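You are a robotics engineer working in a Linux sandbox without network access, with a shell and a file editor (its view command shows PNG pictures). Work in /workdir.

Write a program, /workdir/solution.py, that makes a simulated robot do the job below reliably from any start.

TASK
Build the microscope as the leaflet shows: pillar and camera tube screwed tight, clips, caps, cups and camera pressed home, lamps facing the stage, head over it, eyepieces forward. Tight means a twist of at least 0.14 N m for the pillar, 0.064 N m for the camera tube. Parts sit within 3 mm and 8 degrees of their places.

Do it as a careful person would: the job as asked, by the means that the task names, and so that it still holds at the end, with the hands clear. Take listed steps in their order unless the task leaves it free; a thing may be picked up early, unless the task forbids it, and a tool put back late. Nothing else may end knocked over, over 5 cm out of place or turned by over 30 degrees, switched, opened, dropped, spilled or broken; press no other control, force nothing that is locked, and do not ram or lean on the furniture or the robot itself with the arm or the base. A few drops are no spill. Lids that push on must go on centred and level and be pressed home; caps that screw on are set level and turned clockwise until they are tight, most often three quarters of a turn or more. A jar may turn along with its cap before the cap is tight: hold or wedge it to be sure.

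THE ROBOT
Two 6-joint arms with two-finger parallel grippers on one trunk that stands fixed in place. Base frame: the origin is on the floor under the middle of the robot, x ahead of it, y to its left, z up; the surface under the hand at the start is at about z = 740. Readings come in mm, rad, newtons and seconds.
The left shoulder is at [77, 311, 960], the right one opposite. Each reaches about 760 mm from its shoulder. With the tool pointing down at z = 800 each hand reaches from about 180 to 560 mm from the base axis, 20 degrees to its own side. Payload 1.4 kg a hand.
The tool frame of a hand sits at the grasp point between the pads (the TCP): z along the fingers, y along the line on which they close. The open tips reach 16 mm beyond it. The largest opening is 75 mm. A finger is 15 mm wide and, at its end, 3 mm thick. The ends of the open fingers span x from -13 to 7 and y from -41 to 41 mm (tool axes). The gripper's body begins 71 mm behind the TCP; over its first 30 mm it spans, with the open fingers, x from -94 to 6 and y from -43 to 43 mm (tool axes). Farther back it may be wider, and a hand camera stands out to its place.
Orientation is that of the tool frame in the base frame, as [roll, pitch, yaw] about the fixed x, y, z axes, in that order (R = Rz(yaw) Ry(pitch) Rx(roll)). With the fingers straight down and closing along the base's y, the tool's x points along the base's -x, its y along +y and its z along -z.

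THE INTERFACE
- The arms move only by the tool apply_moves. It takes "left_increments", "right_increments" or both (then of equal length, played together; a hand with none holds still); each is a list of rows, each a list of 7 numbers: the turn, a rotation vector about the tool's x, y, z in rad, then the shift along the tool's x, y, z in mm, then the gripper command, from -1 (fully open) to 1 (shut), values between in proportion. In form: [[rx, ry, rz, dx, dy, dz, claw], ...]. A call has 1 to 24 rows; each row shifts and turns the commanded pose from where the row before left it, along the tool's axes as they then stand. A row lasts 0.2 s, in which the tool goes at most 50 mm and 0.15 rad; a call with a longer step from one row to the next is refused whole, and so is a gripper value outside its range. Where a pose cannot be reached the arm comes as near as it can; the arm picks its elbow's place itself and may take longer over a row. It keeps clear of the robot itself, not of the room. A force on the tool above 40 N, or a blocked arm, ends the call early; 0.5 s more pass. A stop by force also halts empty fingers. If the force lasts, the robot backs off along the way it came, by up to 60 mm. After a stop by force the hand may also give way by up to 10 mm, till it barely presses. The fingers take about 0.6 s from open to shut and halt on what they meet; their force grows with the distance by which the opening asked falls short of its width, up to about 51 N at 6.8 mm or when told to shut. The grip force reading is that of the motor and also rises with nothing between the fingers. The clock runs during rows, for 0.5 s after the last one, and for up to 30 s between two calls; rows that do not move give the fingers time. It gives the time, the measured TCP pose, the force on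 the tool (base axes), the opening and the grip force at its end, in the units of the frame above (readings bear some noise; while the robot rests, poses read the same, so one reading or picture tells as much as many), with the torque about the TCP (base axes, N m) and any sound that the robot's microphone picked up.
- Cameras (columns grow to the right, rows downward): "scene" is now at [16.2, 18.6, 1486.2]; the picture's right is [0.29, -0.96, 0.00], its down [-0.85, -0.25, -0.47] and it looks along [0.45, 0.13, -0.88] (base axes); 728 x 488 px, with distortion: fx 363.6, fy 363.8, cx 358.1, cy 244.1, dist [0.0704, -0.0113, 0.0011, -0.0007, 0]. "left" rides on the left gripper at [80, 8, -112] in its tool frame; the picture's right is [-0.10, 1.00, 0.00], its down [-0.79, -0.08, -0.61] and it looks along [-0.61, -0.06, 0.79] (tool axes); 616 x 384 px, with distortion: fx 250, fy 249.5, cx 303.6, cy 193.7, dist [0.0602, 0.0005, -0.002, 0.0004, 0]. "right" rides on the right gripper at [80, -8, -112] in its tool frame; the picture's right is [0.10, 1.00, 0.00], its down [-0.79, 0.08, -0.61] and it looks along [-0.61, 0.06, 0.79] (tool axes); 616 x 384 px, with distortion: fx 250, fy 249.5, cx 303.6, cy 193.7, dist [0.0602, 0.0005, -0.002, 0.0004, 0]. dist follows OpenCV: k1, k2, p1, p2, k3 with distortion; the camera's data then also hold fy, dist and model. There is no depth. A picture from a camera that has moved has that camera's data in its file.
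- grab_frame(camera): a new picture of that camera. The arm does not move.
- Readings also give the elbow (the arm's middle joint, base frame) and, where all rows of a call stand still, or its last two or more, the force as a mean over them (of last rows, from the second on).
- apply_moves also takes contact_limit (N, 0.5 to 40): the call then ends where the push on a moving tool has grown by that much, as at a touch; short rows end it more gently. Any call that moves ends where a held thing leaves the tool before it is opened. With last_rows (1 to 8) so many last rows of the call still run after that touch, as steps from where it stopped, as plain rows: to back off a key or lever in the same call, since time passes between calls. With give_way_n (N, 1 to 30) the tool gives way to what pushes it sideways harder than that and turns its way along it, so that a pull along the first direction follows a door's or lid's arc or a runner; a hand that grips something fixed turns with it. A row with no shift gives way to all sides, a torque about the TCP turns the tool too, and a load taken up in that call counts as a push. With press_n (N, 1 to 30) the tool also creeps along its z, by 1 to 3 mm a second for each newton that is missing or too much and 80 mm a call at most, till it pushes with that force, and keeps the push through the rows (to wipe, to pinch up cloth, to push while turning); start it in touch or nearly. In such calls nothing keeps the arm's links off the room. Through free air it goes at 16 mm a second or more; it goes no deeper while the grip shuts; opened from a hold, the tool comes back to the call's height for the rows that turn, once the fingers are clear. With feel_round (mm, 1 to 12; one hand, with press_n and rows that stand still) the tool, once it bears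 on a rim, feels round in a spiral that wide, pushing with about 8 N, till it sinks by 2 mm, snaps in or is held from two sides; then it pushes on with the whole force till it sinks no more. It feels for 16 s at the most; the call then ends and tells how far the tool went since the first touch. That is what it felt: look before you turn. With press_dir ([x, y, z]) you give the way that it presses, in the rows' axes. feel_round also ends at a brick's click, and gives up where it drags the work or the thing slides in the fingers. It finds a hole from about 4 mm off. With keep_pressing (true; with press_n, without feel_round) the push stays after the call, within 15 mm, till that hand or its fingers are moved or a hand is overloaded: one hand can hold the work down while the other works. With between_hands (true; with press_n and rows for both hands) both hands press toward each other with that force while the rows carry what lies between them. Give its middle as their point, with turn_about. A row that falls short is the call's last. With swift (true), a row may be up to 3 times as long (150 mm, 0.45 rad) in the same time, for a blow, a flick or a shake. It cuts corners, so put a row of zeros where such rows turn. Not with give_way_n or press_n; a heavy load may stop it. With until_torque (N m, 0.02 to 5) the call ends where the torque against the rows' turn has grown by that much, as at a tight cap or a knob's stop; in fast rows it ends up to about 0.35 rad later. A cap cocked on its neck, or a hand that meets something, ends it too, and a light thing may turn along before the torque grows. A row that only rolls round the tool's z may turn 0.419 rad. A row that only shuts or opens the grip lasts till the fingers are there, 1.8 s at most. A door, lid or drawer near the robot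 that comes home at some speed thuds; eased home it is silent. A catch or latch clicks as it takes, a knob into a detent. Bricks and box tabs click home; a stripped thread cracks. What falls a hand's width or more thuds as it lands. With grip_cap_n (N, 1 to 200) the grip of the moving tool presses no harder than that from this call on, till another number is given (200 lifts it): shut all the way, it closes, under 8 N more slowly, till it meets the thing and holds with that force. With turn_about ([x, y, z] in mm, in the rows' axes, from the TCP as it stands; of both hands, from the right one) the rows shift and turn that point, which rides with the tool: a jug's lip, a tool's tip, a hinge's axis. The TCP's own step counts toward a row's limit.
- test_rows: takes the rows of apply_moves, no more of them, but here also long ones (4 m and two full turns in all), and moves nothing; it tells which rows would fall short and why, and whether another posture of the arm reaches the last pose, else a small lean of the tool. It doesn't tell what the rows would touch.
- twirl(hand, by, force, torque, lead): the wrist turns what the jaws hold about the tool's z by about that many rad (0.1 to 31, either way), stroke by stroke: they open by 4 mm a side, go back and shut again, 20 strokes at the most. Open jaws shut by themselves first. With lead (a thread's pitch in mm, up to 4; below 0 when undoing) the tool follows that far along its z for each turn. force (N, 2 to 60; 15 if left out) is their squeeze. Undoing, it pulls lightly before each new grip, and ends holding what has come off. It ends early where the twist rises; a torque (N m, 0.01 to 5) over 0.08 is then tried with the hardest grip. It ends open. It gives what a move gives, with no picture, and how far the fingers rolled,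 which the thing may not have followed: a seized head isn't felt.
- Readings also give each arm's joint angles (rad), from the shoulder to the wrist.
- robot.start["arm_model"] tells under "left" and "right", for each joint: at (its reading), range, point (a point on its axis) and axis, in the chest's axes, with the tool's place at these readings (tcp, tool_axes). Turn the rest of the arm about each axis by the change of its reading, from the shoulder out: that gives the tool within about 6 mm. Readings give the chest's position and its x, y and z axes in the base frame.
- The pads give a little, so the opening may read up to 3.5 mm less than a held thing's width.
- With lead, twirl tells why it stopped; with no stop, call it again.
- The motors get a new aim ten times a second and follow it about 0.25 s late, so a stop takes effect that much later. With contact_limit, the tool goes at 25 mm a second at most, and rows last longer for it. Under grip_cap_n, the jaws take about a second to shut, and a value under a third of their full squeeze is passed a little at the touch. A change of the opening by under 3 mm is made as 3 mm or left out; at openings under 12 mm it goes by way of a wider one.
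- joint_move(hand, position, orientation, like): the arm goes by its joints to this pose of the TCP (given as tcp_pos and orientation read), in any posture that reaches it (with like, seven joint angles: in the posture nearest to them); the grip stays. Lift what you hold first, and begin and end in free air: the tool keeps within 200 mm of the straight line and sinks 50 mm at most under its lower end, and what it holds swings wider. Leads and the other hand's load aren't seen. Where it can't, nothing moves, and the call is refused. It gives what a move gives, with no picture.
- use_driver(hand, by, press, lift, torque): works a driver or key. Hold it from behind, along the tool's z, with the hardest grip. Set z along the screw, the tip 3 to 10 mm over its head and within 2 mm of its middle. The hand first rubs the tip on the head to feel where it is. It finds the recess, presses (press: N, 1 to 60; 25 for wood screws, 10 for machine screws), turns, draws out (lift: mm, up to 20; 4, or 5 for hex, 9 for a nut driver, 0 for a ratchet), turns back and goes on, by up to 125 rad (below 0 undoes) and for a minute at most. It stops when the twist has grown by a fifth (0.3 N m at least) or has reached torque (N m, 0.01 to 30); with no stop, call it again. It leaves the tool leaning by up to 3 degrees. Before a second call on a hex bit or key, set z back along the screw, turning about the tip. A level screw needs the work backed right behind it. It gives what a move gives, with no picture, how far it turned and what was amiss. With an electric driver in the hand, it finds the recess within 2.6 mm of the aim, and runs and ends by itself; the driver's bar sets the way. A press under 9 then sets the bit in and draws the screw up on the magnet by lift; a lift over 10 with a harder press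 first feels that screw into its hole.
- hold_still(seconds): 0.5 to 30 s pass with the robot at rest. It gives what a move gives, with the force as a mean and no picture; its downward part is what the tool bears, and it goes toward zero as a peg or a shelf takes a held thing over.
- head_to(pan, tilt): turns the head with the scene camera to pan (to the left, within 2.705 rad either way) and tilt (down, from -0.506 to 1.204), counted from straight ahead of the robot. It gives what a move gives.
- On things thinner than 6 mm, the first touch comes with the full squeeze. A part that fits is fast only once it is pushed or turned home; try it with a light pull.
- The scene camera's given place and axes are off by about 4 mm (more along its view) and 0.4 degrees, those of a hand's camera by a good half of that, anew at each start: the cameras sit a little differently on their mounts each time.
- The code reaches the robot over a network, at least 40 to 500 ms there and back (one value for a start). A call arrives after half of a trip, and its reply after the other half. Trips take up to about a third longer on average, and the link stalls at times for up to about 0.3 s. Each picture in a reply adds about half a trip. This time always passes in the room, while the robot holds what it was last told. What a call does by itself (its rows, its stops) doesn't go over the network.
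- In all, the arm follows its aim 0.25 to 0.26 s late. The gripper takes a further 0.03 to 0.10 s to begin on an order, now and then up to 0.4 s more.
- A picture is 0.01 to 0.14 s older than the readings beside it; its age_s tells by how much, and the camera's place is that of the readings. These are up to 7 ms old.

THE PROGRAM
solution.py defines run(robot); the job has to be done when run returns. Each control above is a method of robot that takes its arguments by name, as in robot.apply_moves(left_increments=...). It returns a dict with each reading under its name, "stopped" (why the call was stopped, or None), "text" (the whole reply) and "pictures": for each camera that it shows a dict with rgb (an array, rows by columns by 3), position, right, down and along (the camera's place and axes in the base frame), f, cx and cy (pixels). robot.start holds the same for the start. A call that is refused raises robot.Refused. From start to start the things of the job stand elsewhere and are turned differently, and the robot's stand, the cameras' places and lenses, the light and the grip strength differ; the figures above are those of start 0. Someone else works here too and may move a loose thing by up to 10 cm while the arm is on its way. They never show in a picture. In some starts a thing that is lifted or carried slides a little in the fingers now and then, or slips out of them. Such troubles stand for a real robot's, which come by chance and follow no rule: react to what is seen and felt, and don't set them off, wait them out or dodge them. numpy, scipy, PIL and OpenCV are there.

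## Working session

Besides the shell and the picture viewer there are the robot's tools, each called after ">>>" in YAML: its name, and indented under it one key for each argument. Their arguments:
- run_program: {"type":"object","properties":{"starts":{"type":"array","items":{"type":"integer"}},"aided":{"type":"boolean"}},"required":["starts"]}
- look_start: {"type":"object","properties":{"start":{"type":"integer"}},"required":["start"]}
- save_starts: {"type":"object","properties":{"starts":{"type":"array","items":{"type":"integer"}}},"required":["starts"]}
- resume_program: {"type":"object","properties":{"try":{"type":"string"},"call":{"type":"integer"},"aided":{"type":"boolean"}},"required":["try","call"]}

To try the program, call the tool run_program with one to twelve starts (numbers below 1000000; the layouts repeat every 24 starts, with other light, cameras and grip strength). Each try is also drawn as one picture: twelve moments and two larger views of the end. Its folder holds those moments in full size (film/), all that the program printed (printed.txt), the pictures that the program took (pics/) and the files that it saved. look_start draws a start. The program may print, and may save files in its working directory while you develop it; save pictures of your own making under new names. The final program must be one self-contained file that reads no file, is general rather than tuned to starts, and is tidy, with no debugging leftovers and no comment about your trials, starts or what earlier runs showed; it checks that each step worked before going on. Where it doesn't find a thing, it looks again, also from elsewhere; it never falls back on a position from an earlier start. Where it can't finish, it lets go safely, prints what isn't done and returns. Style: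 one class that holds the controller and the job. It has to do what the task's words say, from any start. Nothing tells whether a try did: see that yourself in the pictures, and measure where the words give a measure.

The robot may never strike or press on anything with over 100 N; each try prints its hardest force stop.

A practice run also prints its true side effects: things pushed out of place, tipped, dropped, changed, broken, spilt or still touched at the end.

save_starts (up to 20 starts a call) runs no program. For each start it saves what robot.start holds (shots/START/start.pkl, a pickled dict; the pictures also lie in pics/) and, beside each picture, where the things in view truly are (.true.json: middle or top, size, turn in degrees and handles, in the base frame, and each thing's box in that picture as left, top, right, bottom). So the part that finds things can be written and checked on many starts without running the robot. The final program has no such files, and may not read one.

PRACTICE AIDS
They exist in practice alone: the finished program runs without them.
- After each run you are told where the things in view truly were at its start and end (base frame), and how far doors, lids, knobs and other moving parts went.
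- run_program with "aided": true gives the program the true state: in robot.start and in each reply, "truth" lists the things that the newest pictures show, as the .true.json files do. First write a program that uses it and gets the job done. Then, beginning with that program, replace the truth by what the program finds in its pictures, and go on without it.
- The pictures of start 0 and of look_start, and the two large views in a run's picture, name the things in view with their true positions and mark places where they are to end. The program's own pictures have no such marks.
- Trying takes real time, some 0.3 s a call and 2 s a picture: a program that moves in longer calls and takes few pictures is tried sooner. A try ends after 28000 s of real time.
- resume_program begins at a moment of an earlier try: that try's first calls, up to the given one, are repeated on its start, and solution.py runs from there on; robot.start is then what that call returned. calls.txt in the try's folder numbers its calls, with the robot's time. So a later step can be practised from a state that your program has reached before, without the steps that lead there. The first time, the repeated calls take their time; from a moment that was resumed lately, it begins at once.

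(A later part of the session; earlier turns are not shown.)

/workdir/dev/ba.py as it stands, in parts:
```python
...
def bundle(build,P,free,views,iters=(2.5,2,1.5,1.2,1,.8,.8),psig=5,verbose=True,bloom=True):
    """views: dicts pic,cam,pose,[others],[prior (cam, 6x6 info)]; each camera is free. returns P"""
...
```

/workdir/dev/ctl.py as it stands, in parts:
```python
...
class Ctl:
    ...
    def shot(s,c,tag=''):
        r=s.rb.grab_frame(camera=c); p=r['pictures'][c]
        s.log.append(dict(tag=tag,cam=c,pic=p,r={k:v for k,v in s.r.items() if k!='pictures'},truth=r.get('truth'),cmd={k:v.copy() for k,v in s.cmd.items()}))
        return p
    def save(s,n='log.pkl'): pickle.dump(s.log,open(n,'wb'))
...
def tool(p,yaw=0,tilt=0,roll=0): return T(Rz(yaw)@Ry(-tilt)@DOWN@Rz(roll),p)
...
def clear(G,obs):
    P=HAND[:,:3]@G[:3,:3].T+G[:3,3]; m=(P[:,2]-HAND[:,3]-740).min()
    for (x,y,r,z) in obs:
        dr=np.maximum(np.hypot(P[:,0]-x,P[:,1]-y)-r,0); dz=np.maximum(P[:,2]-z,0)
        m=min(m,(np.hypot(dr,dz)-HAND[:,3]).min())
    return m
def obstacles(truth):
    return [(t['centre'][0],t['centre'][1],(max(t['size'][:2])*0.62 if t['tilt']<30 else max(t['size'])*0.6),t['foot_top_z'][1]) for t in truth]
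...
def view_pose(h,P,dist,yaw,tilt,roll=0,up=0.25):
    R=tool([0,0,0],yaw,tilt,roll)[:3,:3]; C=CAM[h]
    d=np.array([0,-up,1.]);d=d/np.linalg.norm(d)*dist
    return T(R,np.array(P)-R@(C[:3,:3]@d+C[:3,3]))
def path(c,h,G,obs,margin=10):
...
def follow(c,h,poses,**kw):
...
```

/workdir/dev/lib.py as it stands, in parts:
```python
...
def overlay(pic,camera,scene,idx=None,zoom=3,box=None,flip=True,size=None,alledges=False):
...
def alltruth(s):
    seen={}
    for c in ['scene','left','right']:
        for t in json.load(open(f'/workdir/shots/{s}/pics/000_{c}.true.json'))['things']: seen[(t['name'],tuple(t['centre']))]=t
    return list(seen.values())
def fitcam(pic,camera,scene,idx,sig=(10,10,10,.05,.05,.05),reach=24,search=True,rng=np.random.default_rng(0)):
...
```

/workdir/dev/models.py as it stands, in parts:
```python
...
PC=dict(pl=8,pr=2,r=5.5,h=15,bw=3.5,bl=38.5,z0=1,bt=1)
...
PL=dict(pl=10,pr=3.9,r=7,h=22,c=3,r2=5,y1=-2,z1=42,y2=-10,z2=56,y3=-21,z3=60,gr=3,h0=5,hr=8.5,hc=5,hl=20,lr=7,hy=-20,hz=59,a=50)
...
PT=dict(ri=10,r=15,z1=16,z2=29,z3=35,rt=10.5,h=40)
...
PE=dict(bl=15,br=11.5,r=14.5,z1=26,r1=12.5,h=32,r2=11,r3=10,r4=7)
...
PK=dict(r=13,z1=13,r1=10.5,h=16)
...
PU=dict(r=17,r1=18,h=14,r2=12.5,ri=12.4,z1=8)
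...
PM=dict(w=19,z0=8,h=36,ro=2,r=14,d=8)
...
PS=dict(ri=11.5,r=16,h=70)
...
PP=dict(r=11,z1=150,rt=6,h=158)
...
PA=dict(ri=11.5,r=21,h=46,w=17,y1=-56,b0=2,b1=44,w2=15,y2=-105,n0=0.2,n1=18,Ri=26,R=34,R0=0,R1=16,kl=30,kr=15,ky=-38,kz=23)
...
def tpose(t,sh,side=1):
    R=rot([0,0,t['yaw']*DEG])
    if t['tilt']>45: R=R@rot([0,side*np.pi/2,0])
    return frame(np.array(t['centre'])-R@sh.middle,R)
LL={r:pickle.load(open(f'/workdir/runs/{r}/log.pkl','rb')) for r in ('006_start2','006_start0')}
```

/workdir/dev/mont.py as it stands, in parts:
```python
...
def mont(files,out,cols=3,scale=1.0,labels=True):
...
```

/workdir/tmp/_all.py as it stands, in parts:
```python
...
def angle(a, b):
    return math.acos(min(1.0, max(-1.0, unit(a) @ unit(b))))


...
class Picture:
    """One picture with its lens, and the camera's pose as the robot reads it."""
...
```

View /workdir/tmp/a.png

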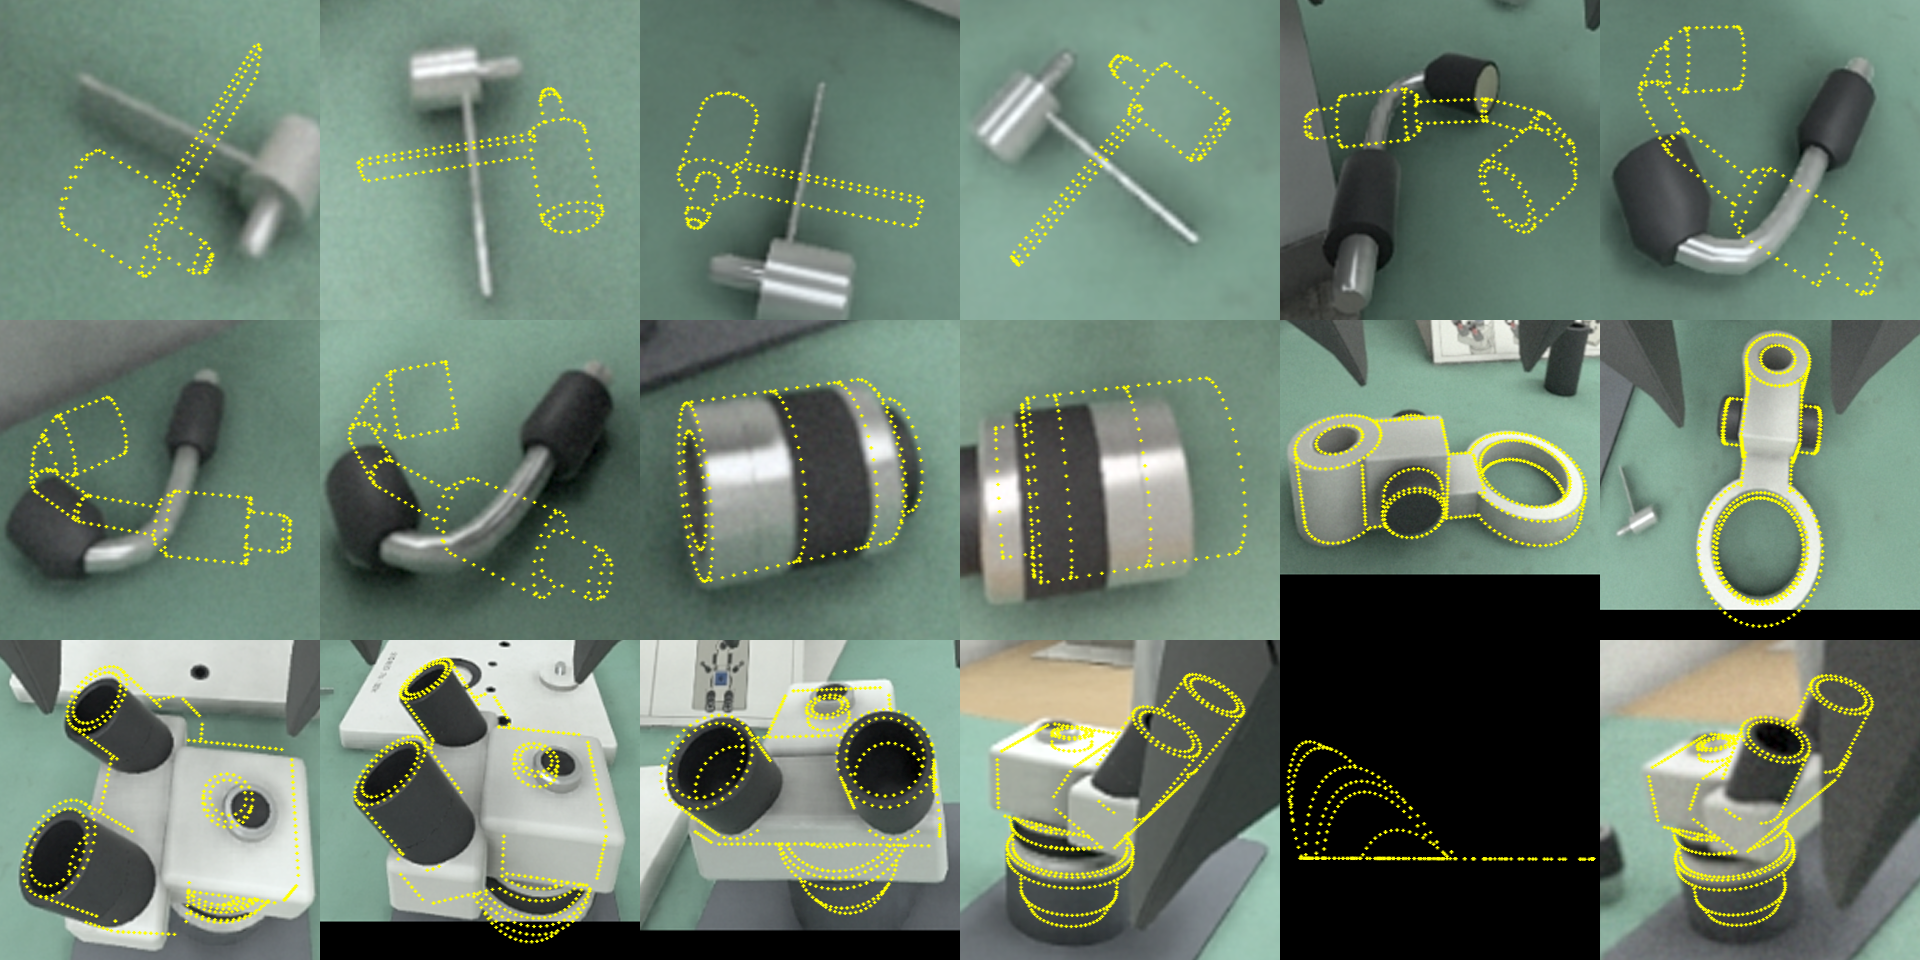

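```bash
cd /workdir; cat > solution.py <<'E'
import sys,os,time
sys.path.insert(0,'/workdir/dev')
def run(robot):
    import ctl
    from ctl import Ctl,tool,np,inv,rlog,T,alltruth,obstacles,view_pose,path,follow,clear,Rz,Ry,Rx
    np.set_printoptions(precision=1,suppress=True,linewidth=200)
    t0=time.time()
    c=Ctl(robot); S=int(os.getcwd().split('start')[-1])%24
    tr=alltruth(S); obs=obstacles(tr); rng=np.random.default_rng(S)
    b=[t for t in tr if t['name']=='microscope base'][0]; hd=[t for t in tr if 'head' in t['name']][0]; pl=[t for t in tr if 'plate' in t['name']][0]
    park={'left':tool([330,330,1000],0.,0.2),'right':tool([250,-450,1000],-0.6,0.2)}
    for h in park: follow(c,h,path(c,h,park[h],obs))
    c.shot('scene','scene')
    for h,sy in (('right',-300),('left',300)):
        tg=[('base',b['centre'],6)]+([('microscope head',hd['centre'],10)] if h=='right' else [('tray',np.array(pl['centre'])-[0,90,0],5)])
        for name,P,n in tg:
            az=np.arctan2(P[1]-sy,P[0]-60); got=[]
            for k in range(900):
                dist={'base':rng.uniform(200,330),'microscope head':rng.uniform(190,260),'tray':rng.uniform(200,300)}[name]
                v=np.array([az+rng.uniform(-1.9,1.9),rng.uniform(-0.3,1.0),rng.uniform(-0.4,0.4)])
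                if any(np.linalg.norm(v-g)<0.6*(1-k/1000) for g in got): continue
                G=view_pose(h,P,dist,*v,up=rng.uniform(0.2,0.4))
                if clear(G,obs)<20 or G[1,3]>400 or G[0,3]<260: continue
                p=path(c,h,G,obs,15)
                if p is None: continue
                follow(c,h,p); c.shot(h,name); got.append(v)
                if len(got)>=n: break
        follow(c,h,path(c,h,park[h],obs))
    if S==23:
        for h in park:
            follow(c,h,path(c,h,tool([520,200 if h=='left' else -150,1000],0,0.8),obs))
            for g in (-1,-0.5,0,0.5,1):
                c.g[h]=g; c.r=robot.apply_moves(**{h+'_increments':[[0]*6+[g]]*4}); c.shot(h,'grip'); print(h,g,c.r[h+'_width'],c.r[h+'_grasp_force'])
            c.g[h]=-1
        follow(c,'left',path(c,'left',tool([400,180,1000],-1.3,0.6),obs))
        for yaw,tilt,roll in ((0,0,0),(0.8,0,0),(1.57,0,0),(2.2,0,0),(-0.8,0,0),(0,0.9,0),(1.57,0.9,0),(1.57,1.3,1.57)):
            p=path(c,'right',tool([400,-70,980],yaw,tilt,roll),obs)
            if p: follow(c,'right',p); c.shot('left','hand')
    c.save()
E
cat > dev/t7.py <<'E'
from models import *
from ba import bundle
CC=pickle.load(open('tmp/allcams.pkl','rb'))
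def views(name,sh,guess=None,tag=None):
    V=[]
    for run in LL:
      s=int(run.split('start')[1])
      for i,e in enumerate(LL[run]):
        if e['tag']!=(tag or name): continue
        pic=Picture(e['pic']); C=CC[run,i]
        t=min([t for t in alltruth(s) if t['name']==name] or [dict(centre=[353,-283,747],yaw=0,tilt=0)],key=lambda t:angle(np.array(t['centre'])-C[:3,3],C[:3,2]-0.4*C[:3,1]))
        best=None
        for dy,side in guess or [(0,1)]:
            po=tpose({**t,'yaw':t['yaw']+dy},sh,side); C2,H,sc=fitcam(pic,C,[(sh,po)],[0],sig=(4,4,2,.005,.005,.005),reach=20)
            if best is None or sc>best[0]: best=(sc,po,C2,dy,side)
        # prior: orientation and height well known, sideways loose
        V.append(dict(pic=pic,cam=best[2],pose=best[1],prior=(C,np.diag(1/np.array([4,4,1.5,.006,.006,.006])**2)/4),id=(s,i,best[3:],round(best[0],2))))
    return V
if __name__=='__main__':
  ims=[];R={}
  for name,bld,P,fixed,g in (('stage clip',clip,PC,['r','pl'],[(90,1),(-90,1),(90,-1),(-90,-1)]),('spot lamp',lamp,PL,['hr'],[(90,1),(-90,1),(90,-1),(-90,-1)]),('camera tube',tube,PT,['r'],None),('eyepiece',eyepiece,PE,['r'],None),('pillar cap',cap,PK,['r'],None),('cup',cup,PU,['ri','z1'],None),('microscope camera',cam,PM,['w','h'],None),('spacer sleeve',sleeve,PS,['h'],None),('focus arm',arm,PA,['h','R0'],None),('pillar',pillar,PP,['h'],None)):
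    V=views(name,bld(P),g); print(name,[v['id'] for v in V] if g else '')
    for it in range(2): P=bundle(bld,P,[k for k in P if k not in fixed],V,iters=(3,2.5,2,2,1.5,1.2,1,.8,.8),psig=2,verbose=it==1,bloom=False)
    R[name]=P; sh=bld(P); print('   size',sh.high-sh.low)
    V.sort(key=lambda v:-v.get('score',0))
    for v in V[:4 if g else 2]: ims.append(overlay(v['pic'],v['cam'],[(sh,v['pose'])],box='auto',size=320,alledges=True))
  mont(ims,'tmp/a.png',6); pickle.dump(R,open('tmp/fit1.pkl','wb'))
E
python3 dev/t7.py
```

```text
stage clip [(2, 17, (90, -1), np.float64(0.55)), (2, 18, (90, -1), np.float64(0.56)), (2, 19, (90, -1), np.float64(0.52)), (2, 55, (90, -1), np.float64(0.61)), (2, 56, (90, -1), np.float64(0.46)), (2, 57, (90, -1), np.float64(0.59)), (0, 23, (90, -1), np.float64(0.56)), (0, 24, (90, -1), np.float64(0.5)), (0, 25, (90, -1), np.float64(0.53)), (0, 26, (90, 1), np.float64(0.59)), (0, 27, (90, 1), 0), (0, 28, (90, -1), np.float64(0.62))]
pr=1.57(0.05) h=14.07(0.10) bw=4.21(0.05) bl=38.85(0.17) z0=2.81(0.07) bt=0.45(0.05) bloom -0.00 score 0.66 rms 0.53
   size [11.   44.35 22.07]
spot lamp [(2, 37, (90, 1), np.float64(0.35)), (2, 38, (90, 1), np.float64(0.38)), (2, 39, (90, 1), np.float64(0.35)), (2, 40, (90, 1), np.float64(0.45)), (2, 41, (90, 1), np.float64(0.42)), (2, 42, (90, 1), np.float64(0.44)), (0, 7, (90, 1), np.float64(0.51)), (0, 8, (90, 1), np.float64(0.53)), (0, 9, (90, 1), np.float64(0.51)), (0, 10, (90, 1), np.float64(0.29)), (0, 11, (90, 1), np.float64(0.32)), (0, 12, (90, 1), np.float64(0.45))]
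pl=10.97(0.11) pr=4.03(0.04) r=7.31(0.03) h=24.48(0.10) c=4.02(0.15) r2=5.20(0.07) y1=-0.34(0.08) z1=45.57(0.18) y2=-6.03(0.12) z2=56.70(0.17) y3=-20.68(0.96) z3=61.12(0.34) gr=2.39(0.02) h0=4.81(0.09) hc=6.38(0.12) hl=20.51(0.10) lr=7.27(0.06) hy=-15.24(0.11) hz=59.67(0.15) a=31.89(0.19) bloom -0.00 score 0.72 rms 0.53
   size [17.   44.45 74.72]
camera tube 
ri=14.12(0.10) z1=13.41(0.07) z2=27.07(0.08) z3=33.07(0.09) rt=10.22(0.05) h=38.62(0.10) bloom -0.00 score 0.67 rms 0.43
   size [29.84 29.67 38.62]
eyepiece 
bl=20.75(0.26) br=11.19(0.07) z1=23.25(0.12) r1=12.46(0.05) h=27.90(0.08) r2=10.20(0.02) r3=10.20(0.02) r4=7.12(0.02) bloom -0.00 score 0.82 rms 0.30
   size [28.84 28.68 48.65]
pillar cap 
z1=12.24(0.17) r1=11.09(0.15) h=15.54(0.20) bloom 0.00 score 0.85 rms 0.18
   size [25.81 25.62 15.54]
cup 
r=15.83(0.12) r1=16.88(0.09) h=13.06(0.11) r2=10.02(0.08) bloom -0.00 score 0.78 rms 0.38
   size [33.61 33.47 13.06]
microscope camera 
count mismatch z0
z0=6.08(0.10) ro=2.32(0.16) r=15.30(0.10) d=9.04(0.03) bloom 0.00 score 0.77 rms 0.36
   size [36.64 36.64 36.1 ]
spacer sleeve 
ri=11.50(1.00) r=15.61(0.05) bloom -0.00 score 0.74 rms 0.39
   size [31.21 31.21 70.  ]
focus arm 
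ri=11.86(0.15) r=22.19(0.05) w=17.03(0.04) y1=-58.54(0.11) b0=0.18(0.14) b1=45.78(0.07) w2=15.07(0.06) y2=-106.20(0.18) n0=-0.37(0.16) n1=17.64(0.12) Ri=27.01(0.04) R=34.20(0.06) R1=17.50(0.07) kl=31.95(0.05) kr=14.35(0.03) ky=-39.41(0.08) kz=26.67(0.05) bloom -0.00 score 0.78 rms 0.39
   size [ 68.33 162.45  46.07]
pillar 
count mismatch r
r=10.93(0.06) z1=150.76(0.21) rt=7.24(0.10) bloom 0.00 score 0.56 rms 0.36
   size [ 21.86  21.86 158.  ]
```

View /workdir/tmp/a.png

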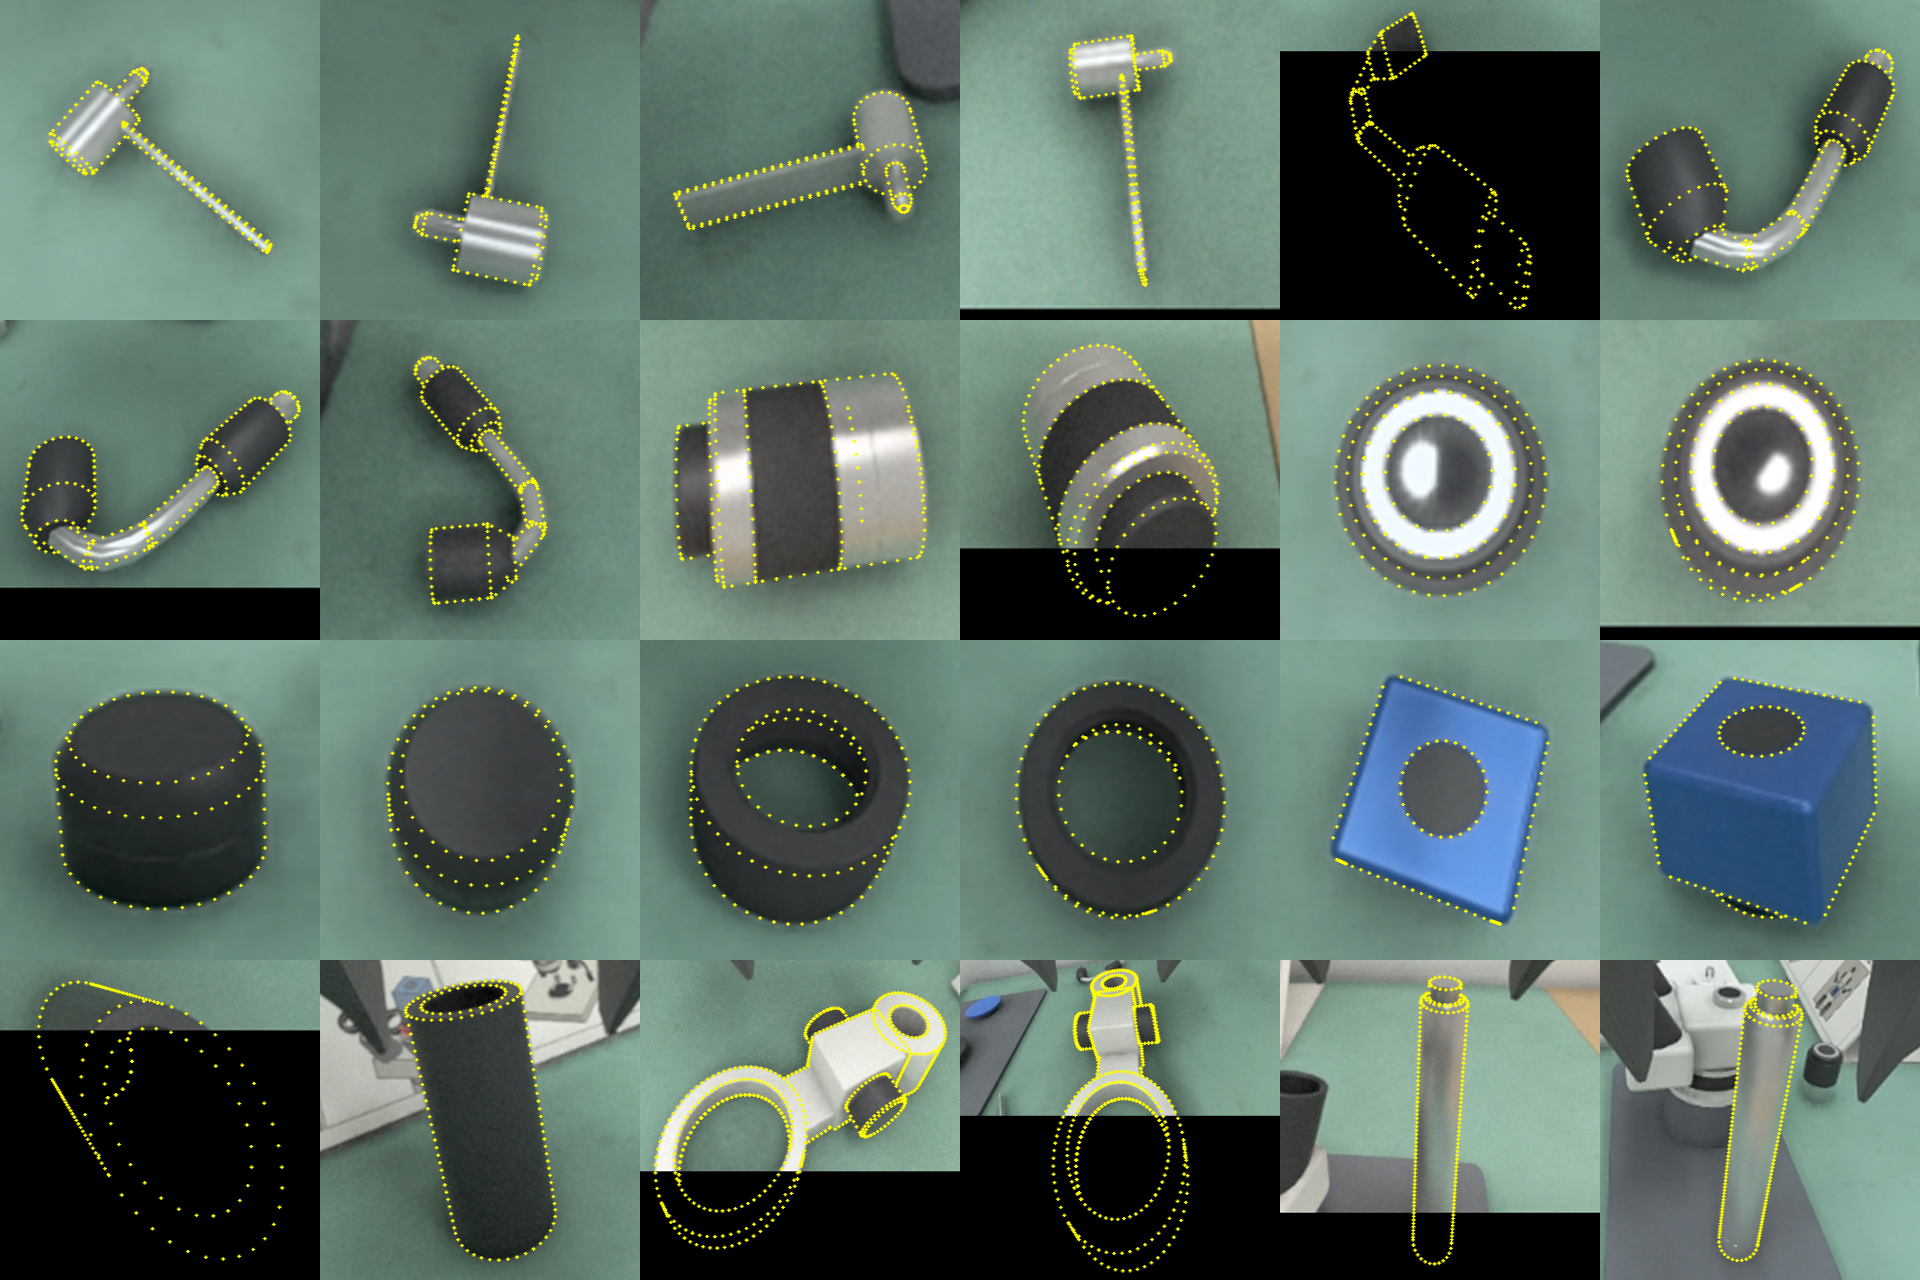

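>>> run_program:
  starts: [23,11,9]
  aided: true

```text
start 23: the program ran to its end; ended at 225 s after 107 calls; force stops 0; side effects: none; picture: runs/007_start23/film.png
truly, at the start (base frame, mm): microscope base middle [486.0, 189.0, 760.0], turned -86.0 degrees; blue filter middle [437.0, 600.0, 755.0], turned -91.0 degrees; stage plate middle [435.0, 520.0, 756.0], turned -91.0 degrees; spot lamp middle [301.0, 168.0, 748.0], turned 73.0 degrees; spot lamp middle [585.0, 317.0, 748.0], turned 134.0 degrees; spacer sleeve middle [645.0, 628.0, 775.0], turned -88.0 degrees; focus arm middle [625.0, 478.0, 763.0], turned 86.0 degrees; microscope head middle [394.0, -50.0, 802.0], turned -7.0 degrees; eyepiece middle [432.0, 51.0, 763.0], turned 67.0 degrees; eyepiece middle [277.0, -57.0, 763.0], turned -30.0 degrees; stage clip middle [384.0, 395.0, 750.0], turned 178.0 degrees; stage clip middle [291.0, 10.0, 745.0], turned -101.0 degrees; pillar middle [588.0, -128.0, 824.0], turned -114.0 degrees; pillar cap middle [351.0, -151.0, 748.0], turned -2.0 degrees; camera tube middle [415.0, -165.0, 755.0], turned -128.0 degrees; microscope camera middle [456.0, -276.0, 758.0], turned -13.0 degrees
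truly, at the end (base frame, mm): microscope base middle [486.0, 189.0, 760.0], turned -86.0 degrees; blue filter middle [437.0, 600.0, 755.0], turned -91.0 degrees; stage plate middle [435.0, 520.0, 756.0], turned -91.0 degrees; spot lamp middle [301.0, 168.0, 748.0], turned 73.0 degrees; spot lamp middle [585.0, 317.0, 748.0], turned 134.0 degrees; spacer sleeve middle [645.0, 628.0, 775.0], turned -88.0 degrees; focus arm middle [625.0, 478.0, 763.0], turned 86.0 degrees; microscope head middle [394.0, -50.0, 802.0], turned -7.0 degrees; eyepiece middle [432.0, 51.0, 763.0], turned 67.0 degrees; eyepiece middle [277.0, -57.0, 763.0], turned -30.0 degrees; stage clip middle [384.0, 395.0, 750.0], turned 178.0 degrees; stage clip middle [291.0, 10.0, 745.0], turned -101.0 degrees; pillar middle [588.0, -128.0, 824.0], turned -114.0 degrees; pillar cap middle [351.0, -151.0, 748.0], turned -2.0 degrees; camera tube middle [415.0, -165.0, 755.0], turned -128.0 degrees; microscope camera middle [456.0, -276.0, 758.0], turned -13.0 degrees
left -1 75.0 0.0
left -0.5 56.0 0.0
left 0 38.0 0.0
left 0.5 19.0 0.1
left 1 0.0 43.5
right -1 75.0 0.0
right -0.5 56.0 0.0
right 0 38.0 0.0
right 0.5 19.0 0.1
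right 1 0.0 43.1

start 11: the program ran to its end; ended at 117 s after 47 calls; force stops 0; side effects: none; picture: runs/007_start11/film.png
truly, at the start (base frame, mm): microscope base middle [532.0, 56.0, 760.0], turned -83.0 degrees; blue filter middle [366.0, 447.0, 755.0], turned -82.0 degrees; stage plate middle [378.0, 368.0, 756.0], turned -82.0 degrees; spot lamp middle [312.0, -99.0, 748.0], turned -113.0 degrees; spot lamp middle [573.0, 178.0, 748.0], turned -20.0 degrees; spacer sleeve middle [596.0, 399.0, 775.0], turned 106.0 degrees; focus arm middle [584.0, 282.0, 763.0], turned -105.0 degrees; microscope head middle [680.0, -107.0, 772.0], turned 150.0 degrees; eyepiece middle [291.0, -169.0, 763.0], turned 151.0 degrees; eyepiece middle [363.0, -313.0, 763.0], turned 102.0 degrees; stage clip middle [332.0, 273.0, 749.0], turned -175.0 degrees; stage clip middle [337.0, 182.0, 750.0], turned 151.0 degrees; pillar middle [582.0, -262.0, 824.0], turned -84.0 degrees; pillar cap middle [426.0, -89.0, 748.0], turned 49.0 degrees; camera tube middle [364.0, 58.0, 755.0], turned 2.0 degrees; microscope camera middle [330.0, -42.0, 758.0], turned -56.0 degrees
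truly, at the end (base frame, mm): microscope base middle [532.0, 56.0, 760.0], turned -83.0 degrees; blue filter middle [366.0, 447.0, 755.0], turned -82.0 degrees; stage plate middle [378.0, 368.0, 756.0], turned -82.0 degrees; spot lamp middle [312.0, -99.0, 748.0], turned -113.0 degrees; spot lamp middle [573.0, 178.0, 748.0], turned -20.0 degrees; spacer sleeve middle [596.0, 399.0, 775.0], turned 106.0 degrees; focus arm middle [584.0, 282.0, 763.0], turned -105.0 degrees; microscope head middle [680.0, -107.0, 772.0], turned 150.0 degrees; eyepiece middle [291.0, -169.0, 763.0], turned 151.0 degrees; eyepiece middle [363.0, -313.0, 763.0], turned 102.0 degrees; stage clip middle [332.0, 273.0, 749.0], turned -175.0 degrees; stage clip middle [337.0, 182.0, 750.0], turned 151.0 degrees; pillar middle [582.0, -262.0, 824.0], turned -84.0 degrees; pillar cap middle [426.0, -89.0, 748.0], turned 49.0 degrees; camera tube middle [364.0, 58.0, 755.0], turned 2.0 degrees; microscope camera middle [330.0, -42.0, 758.0], turned -56.0 degrees

start 9: the program ran to its end; ended at 184 s after 73 calls; force stops 0; side effects: none; picture: runs/007_start9/film.png
truly, at the start (base frame, mm): microscope base middle [464.0, 89.0, 760.0], turned -86.0 degrees; blue filter middle [319.0, 490.0, 755.0], turned -92.0 degrees; stage plate middle [317.0, 410.0, 756.0], turned -92.0 degrees; spot lamp middle [586.0, 228.0, 748.0], turned -65.0 degrees; spot lamp middle [258.0, 173.0, 748.0], turned 60.0 degrees; spacer sleeve middle [459.0, 458.0, 775.0], turned 15.0 degrees; focus arm middle [554.0, 368.0, 763.0], turned 0.0 degrees; microscope head middle [261.0, 17.0, 802.0], turned -108.0 degrees; eyepiece middle [219.0, 115.0, 763.0], turned 124.0 degrees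; eyepiece middle [295.0, -83.0, 763.0], turned -111.0 degrees; stage clip middle [383.0, 403.0, 749.0], turned 9.0 degrees; stage clip middle [660.0, 492.0, 745.0], turned 62.0 degrees; pillar middle [515.0, -207.0, 824.0], turned -95.0 degrees; pillar cap middle [373.0, -359.0, 748.0], turned -22.0 degrees; camera tube middle [357.0, -204.0, 755.0], turned 55.0 degrees; microscope camera middle [372.0, -143.0, 758.0], turned 86.0 degrees
truly, at the end (base frame, mm): microscope base middle [464.0, 89.0, 760.0], turned -86.0 degrees; blue filter middle [319.0, 490.0, 755.0], turned -92.0 degrees; stage plate middle [317.0, 410.0, 756.0], turned -92.0 degrees; spot lamp middle [586.0, 228.0, 748.0], turned -65.0 degrees; spot lamp middle [258.0, 173.0, 748.0], turned 60.0 degrees; spacer sleeve middle [459.0, 458.0, 775.0], turned 15.0 degrees; focus arm middle [554.0, 368.0, 763.0], turned 0.0 degrees; microscope head middle [261.0, 17.0, 802.0], turned -108.0 degrees; eyepiece middle [219.0, 115.0, 763.0], turned 124.0 degrees; eyepiece middle [295.0, -83.0, 763.0], turned -111.0 degrees; stage clip middle [383.0, 403.0, 749.0], turned 9.0 degrees; pillar middle [515.0, -207.0, 824.0], turned -95.0 degrees; pillar cap middle [373.0, -359.0, 748.0], turned -22.0 degrees; camera tube middle [357.0, -204.0, 755.0], turned 55.0 degrees; microscope camera middle [372.0, -143.0, 758.0], turned 86.0 degrees; eye cup middle [488.0, -295.0, 747.0], turned 93.0 degrees
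```

```bash
cd /workdir; ls; ls src dev runs tmp; wc -l src/* dev/*.py
```

```text
dev
pics
runs
shots
solution.py
src
start0
tmp
dev:
__pycache__
ba.py
crops.py
ctl.py
geo.py
lib.py
models.py
mont.py
t1.py
t2.py
t3.py
t4.py
t5.py
t6.py
t7.py

runs:
003_start2
004_start2
005_start2
006_start0
006_start2
007_start11
007_start23
007_start9

src:
a_geometry.py
b_shapes.py
d_picture.py

tmp:
_all.py
a.png
allcams.pkl
b.png
basecams.pkl
basecams2.pkl
c.png
fit1.pkl
   97 src/a_geometry.py
  151 src/b_shapes.py
  143 src/d_picture.py
   34 dev/ba.py
   19 dev/crops.py
   71 dev/ctl.py
   56 dev/geo.py
   56 dev/lib.py
   58 dev/models.py
   14 dev/mont.py
   13 dev/t1.py
   12 dev/t2.py
   30 dev/t3.py
   26 dev/t4.py
   21 dev/t5.py
    9 dev/t6.py
   27 dev/t7.py
  837 total
```

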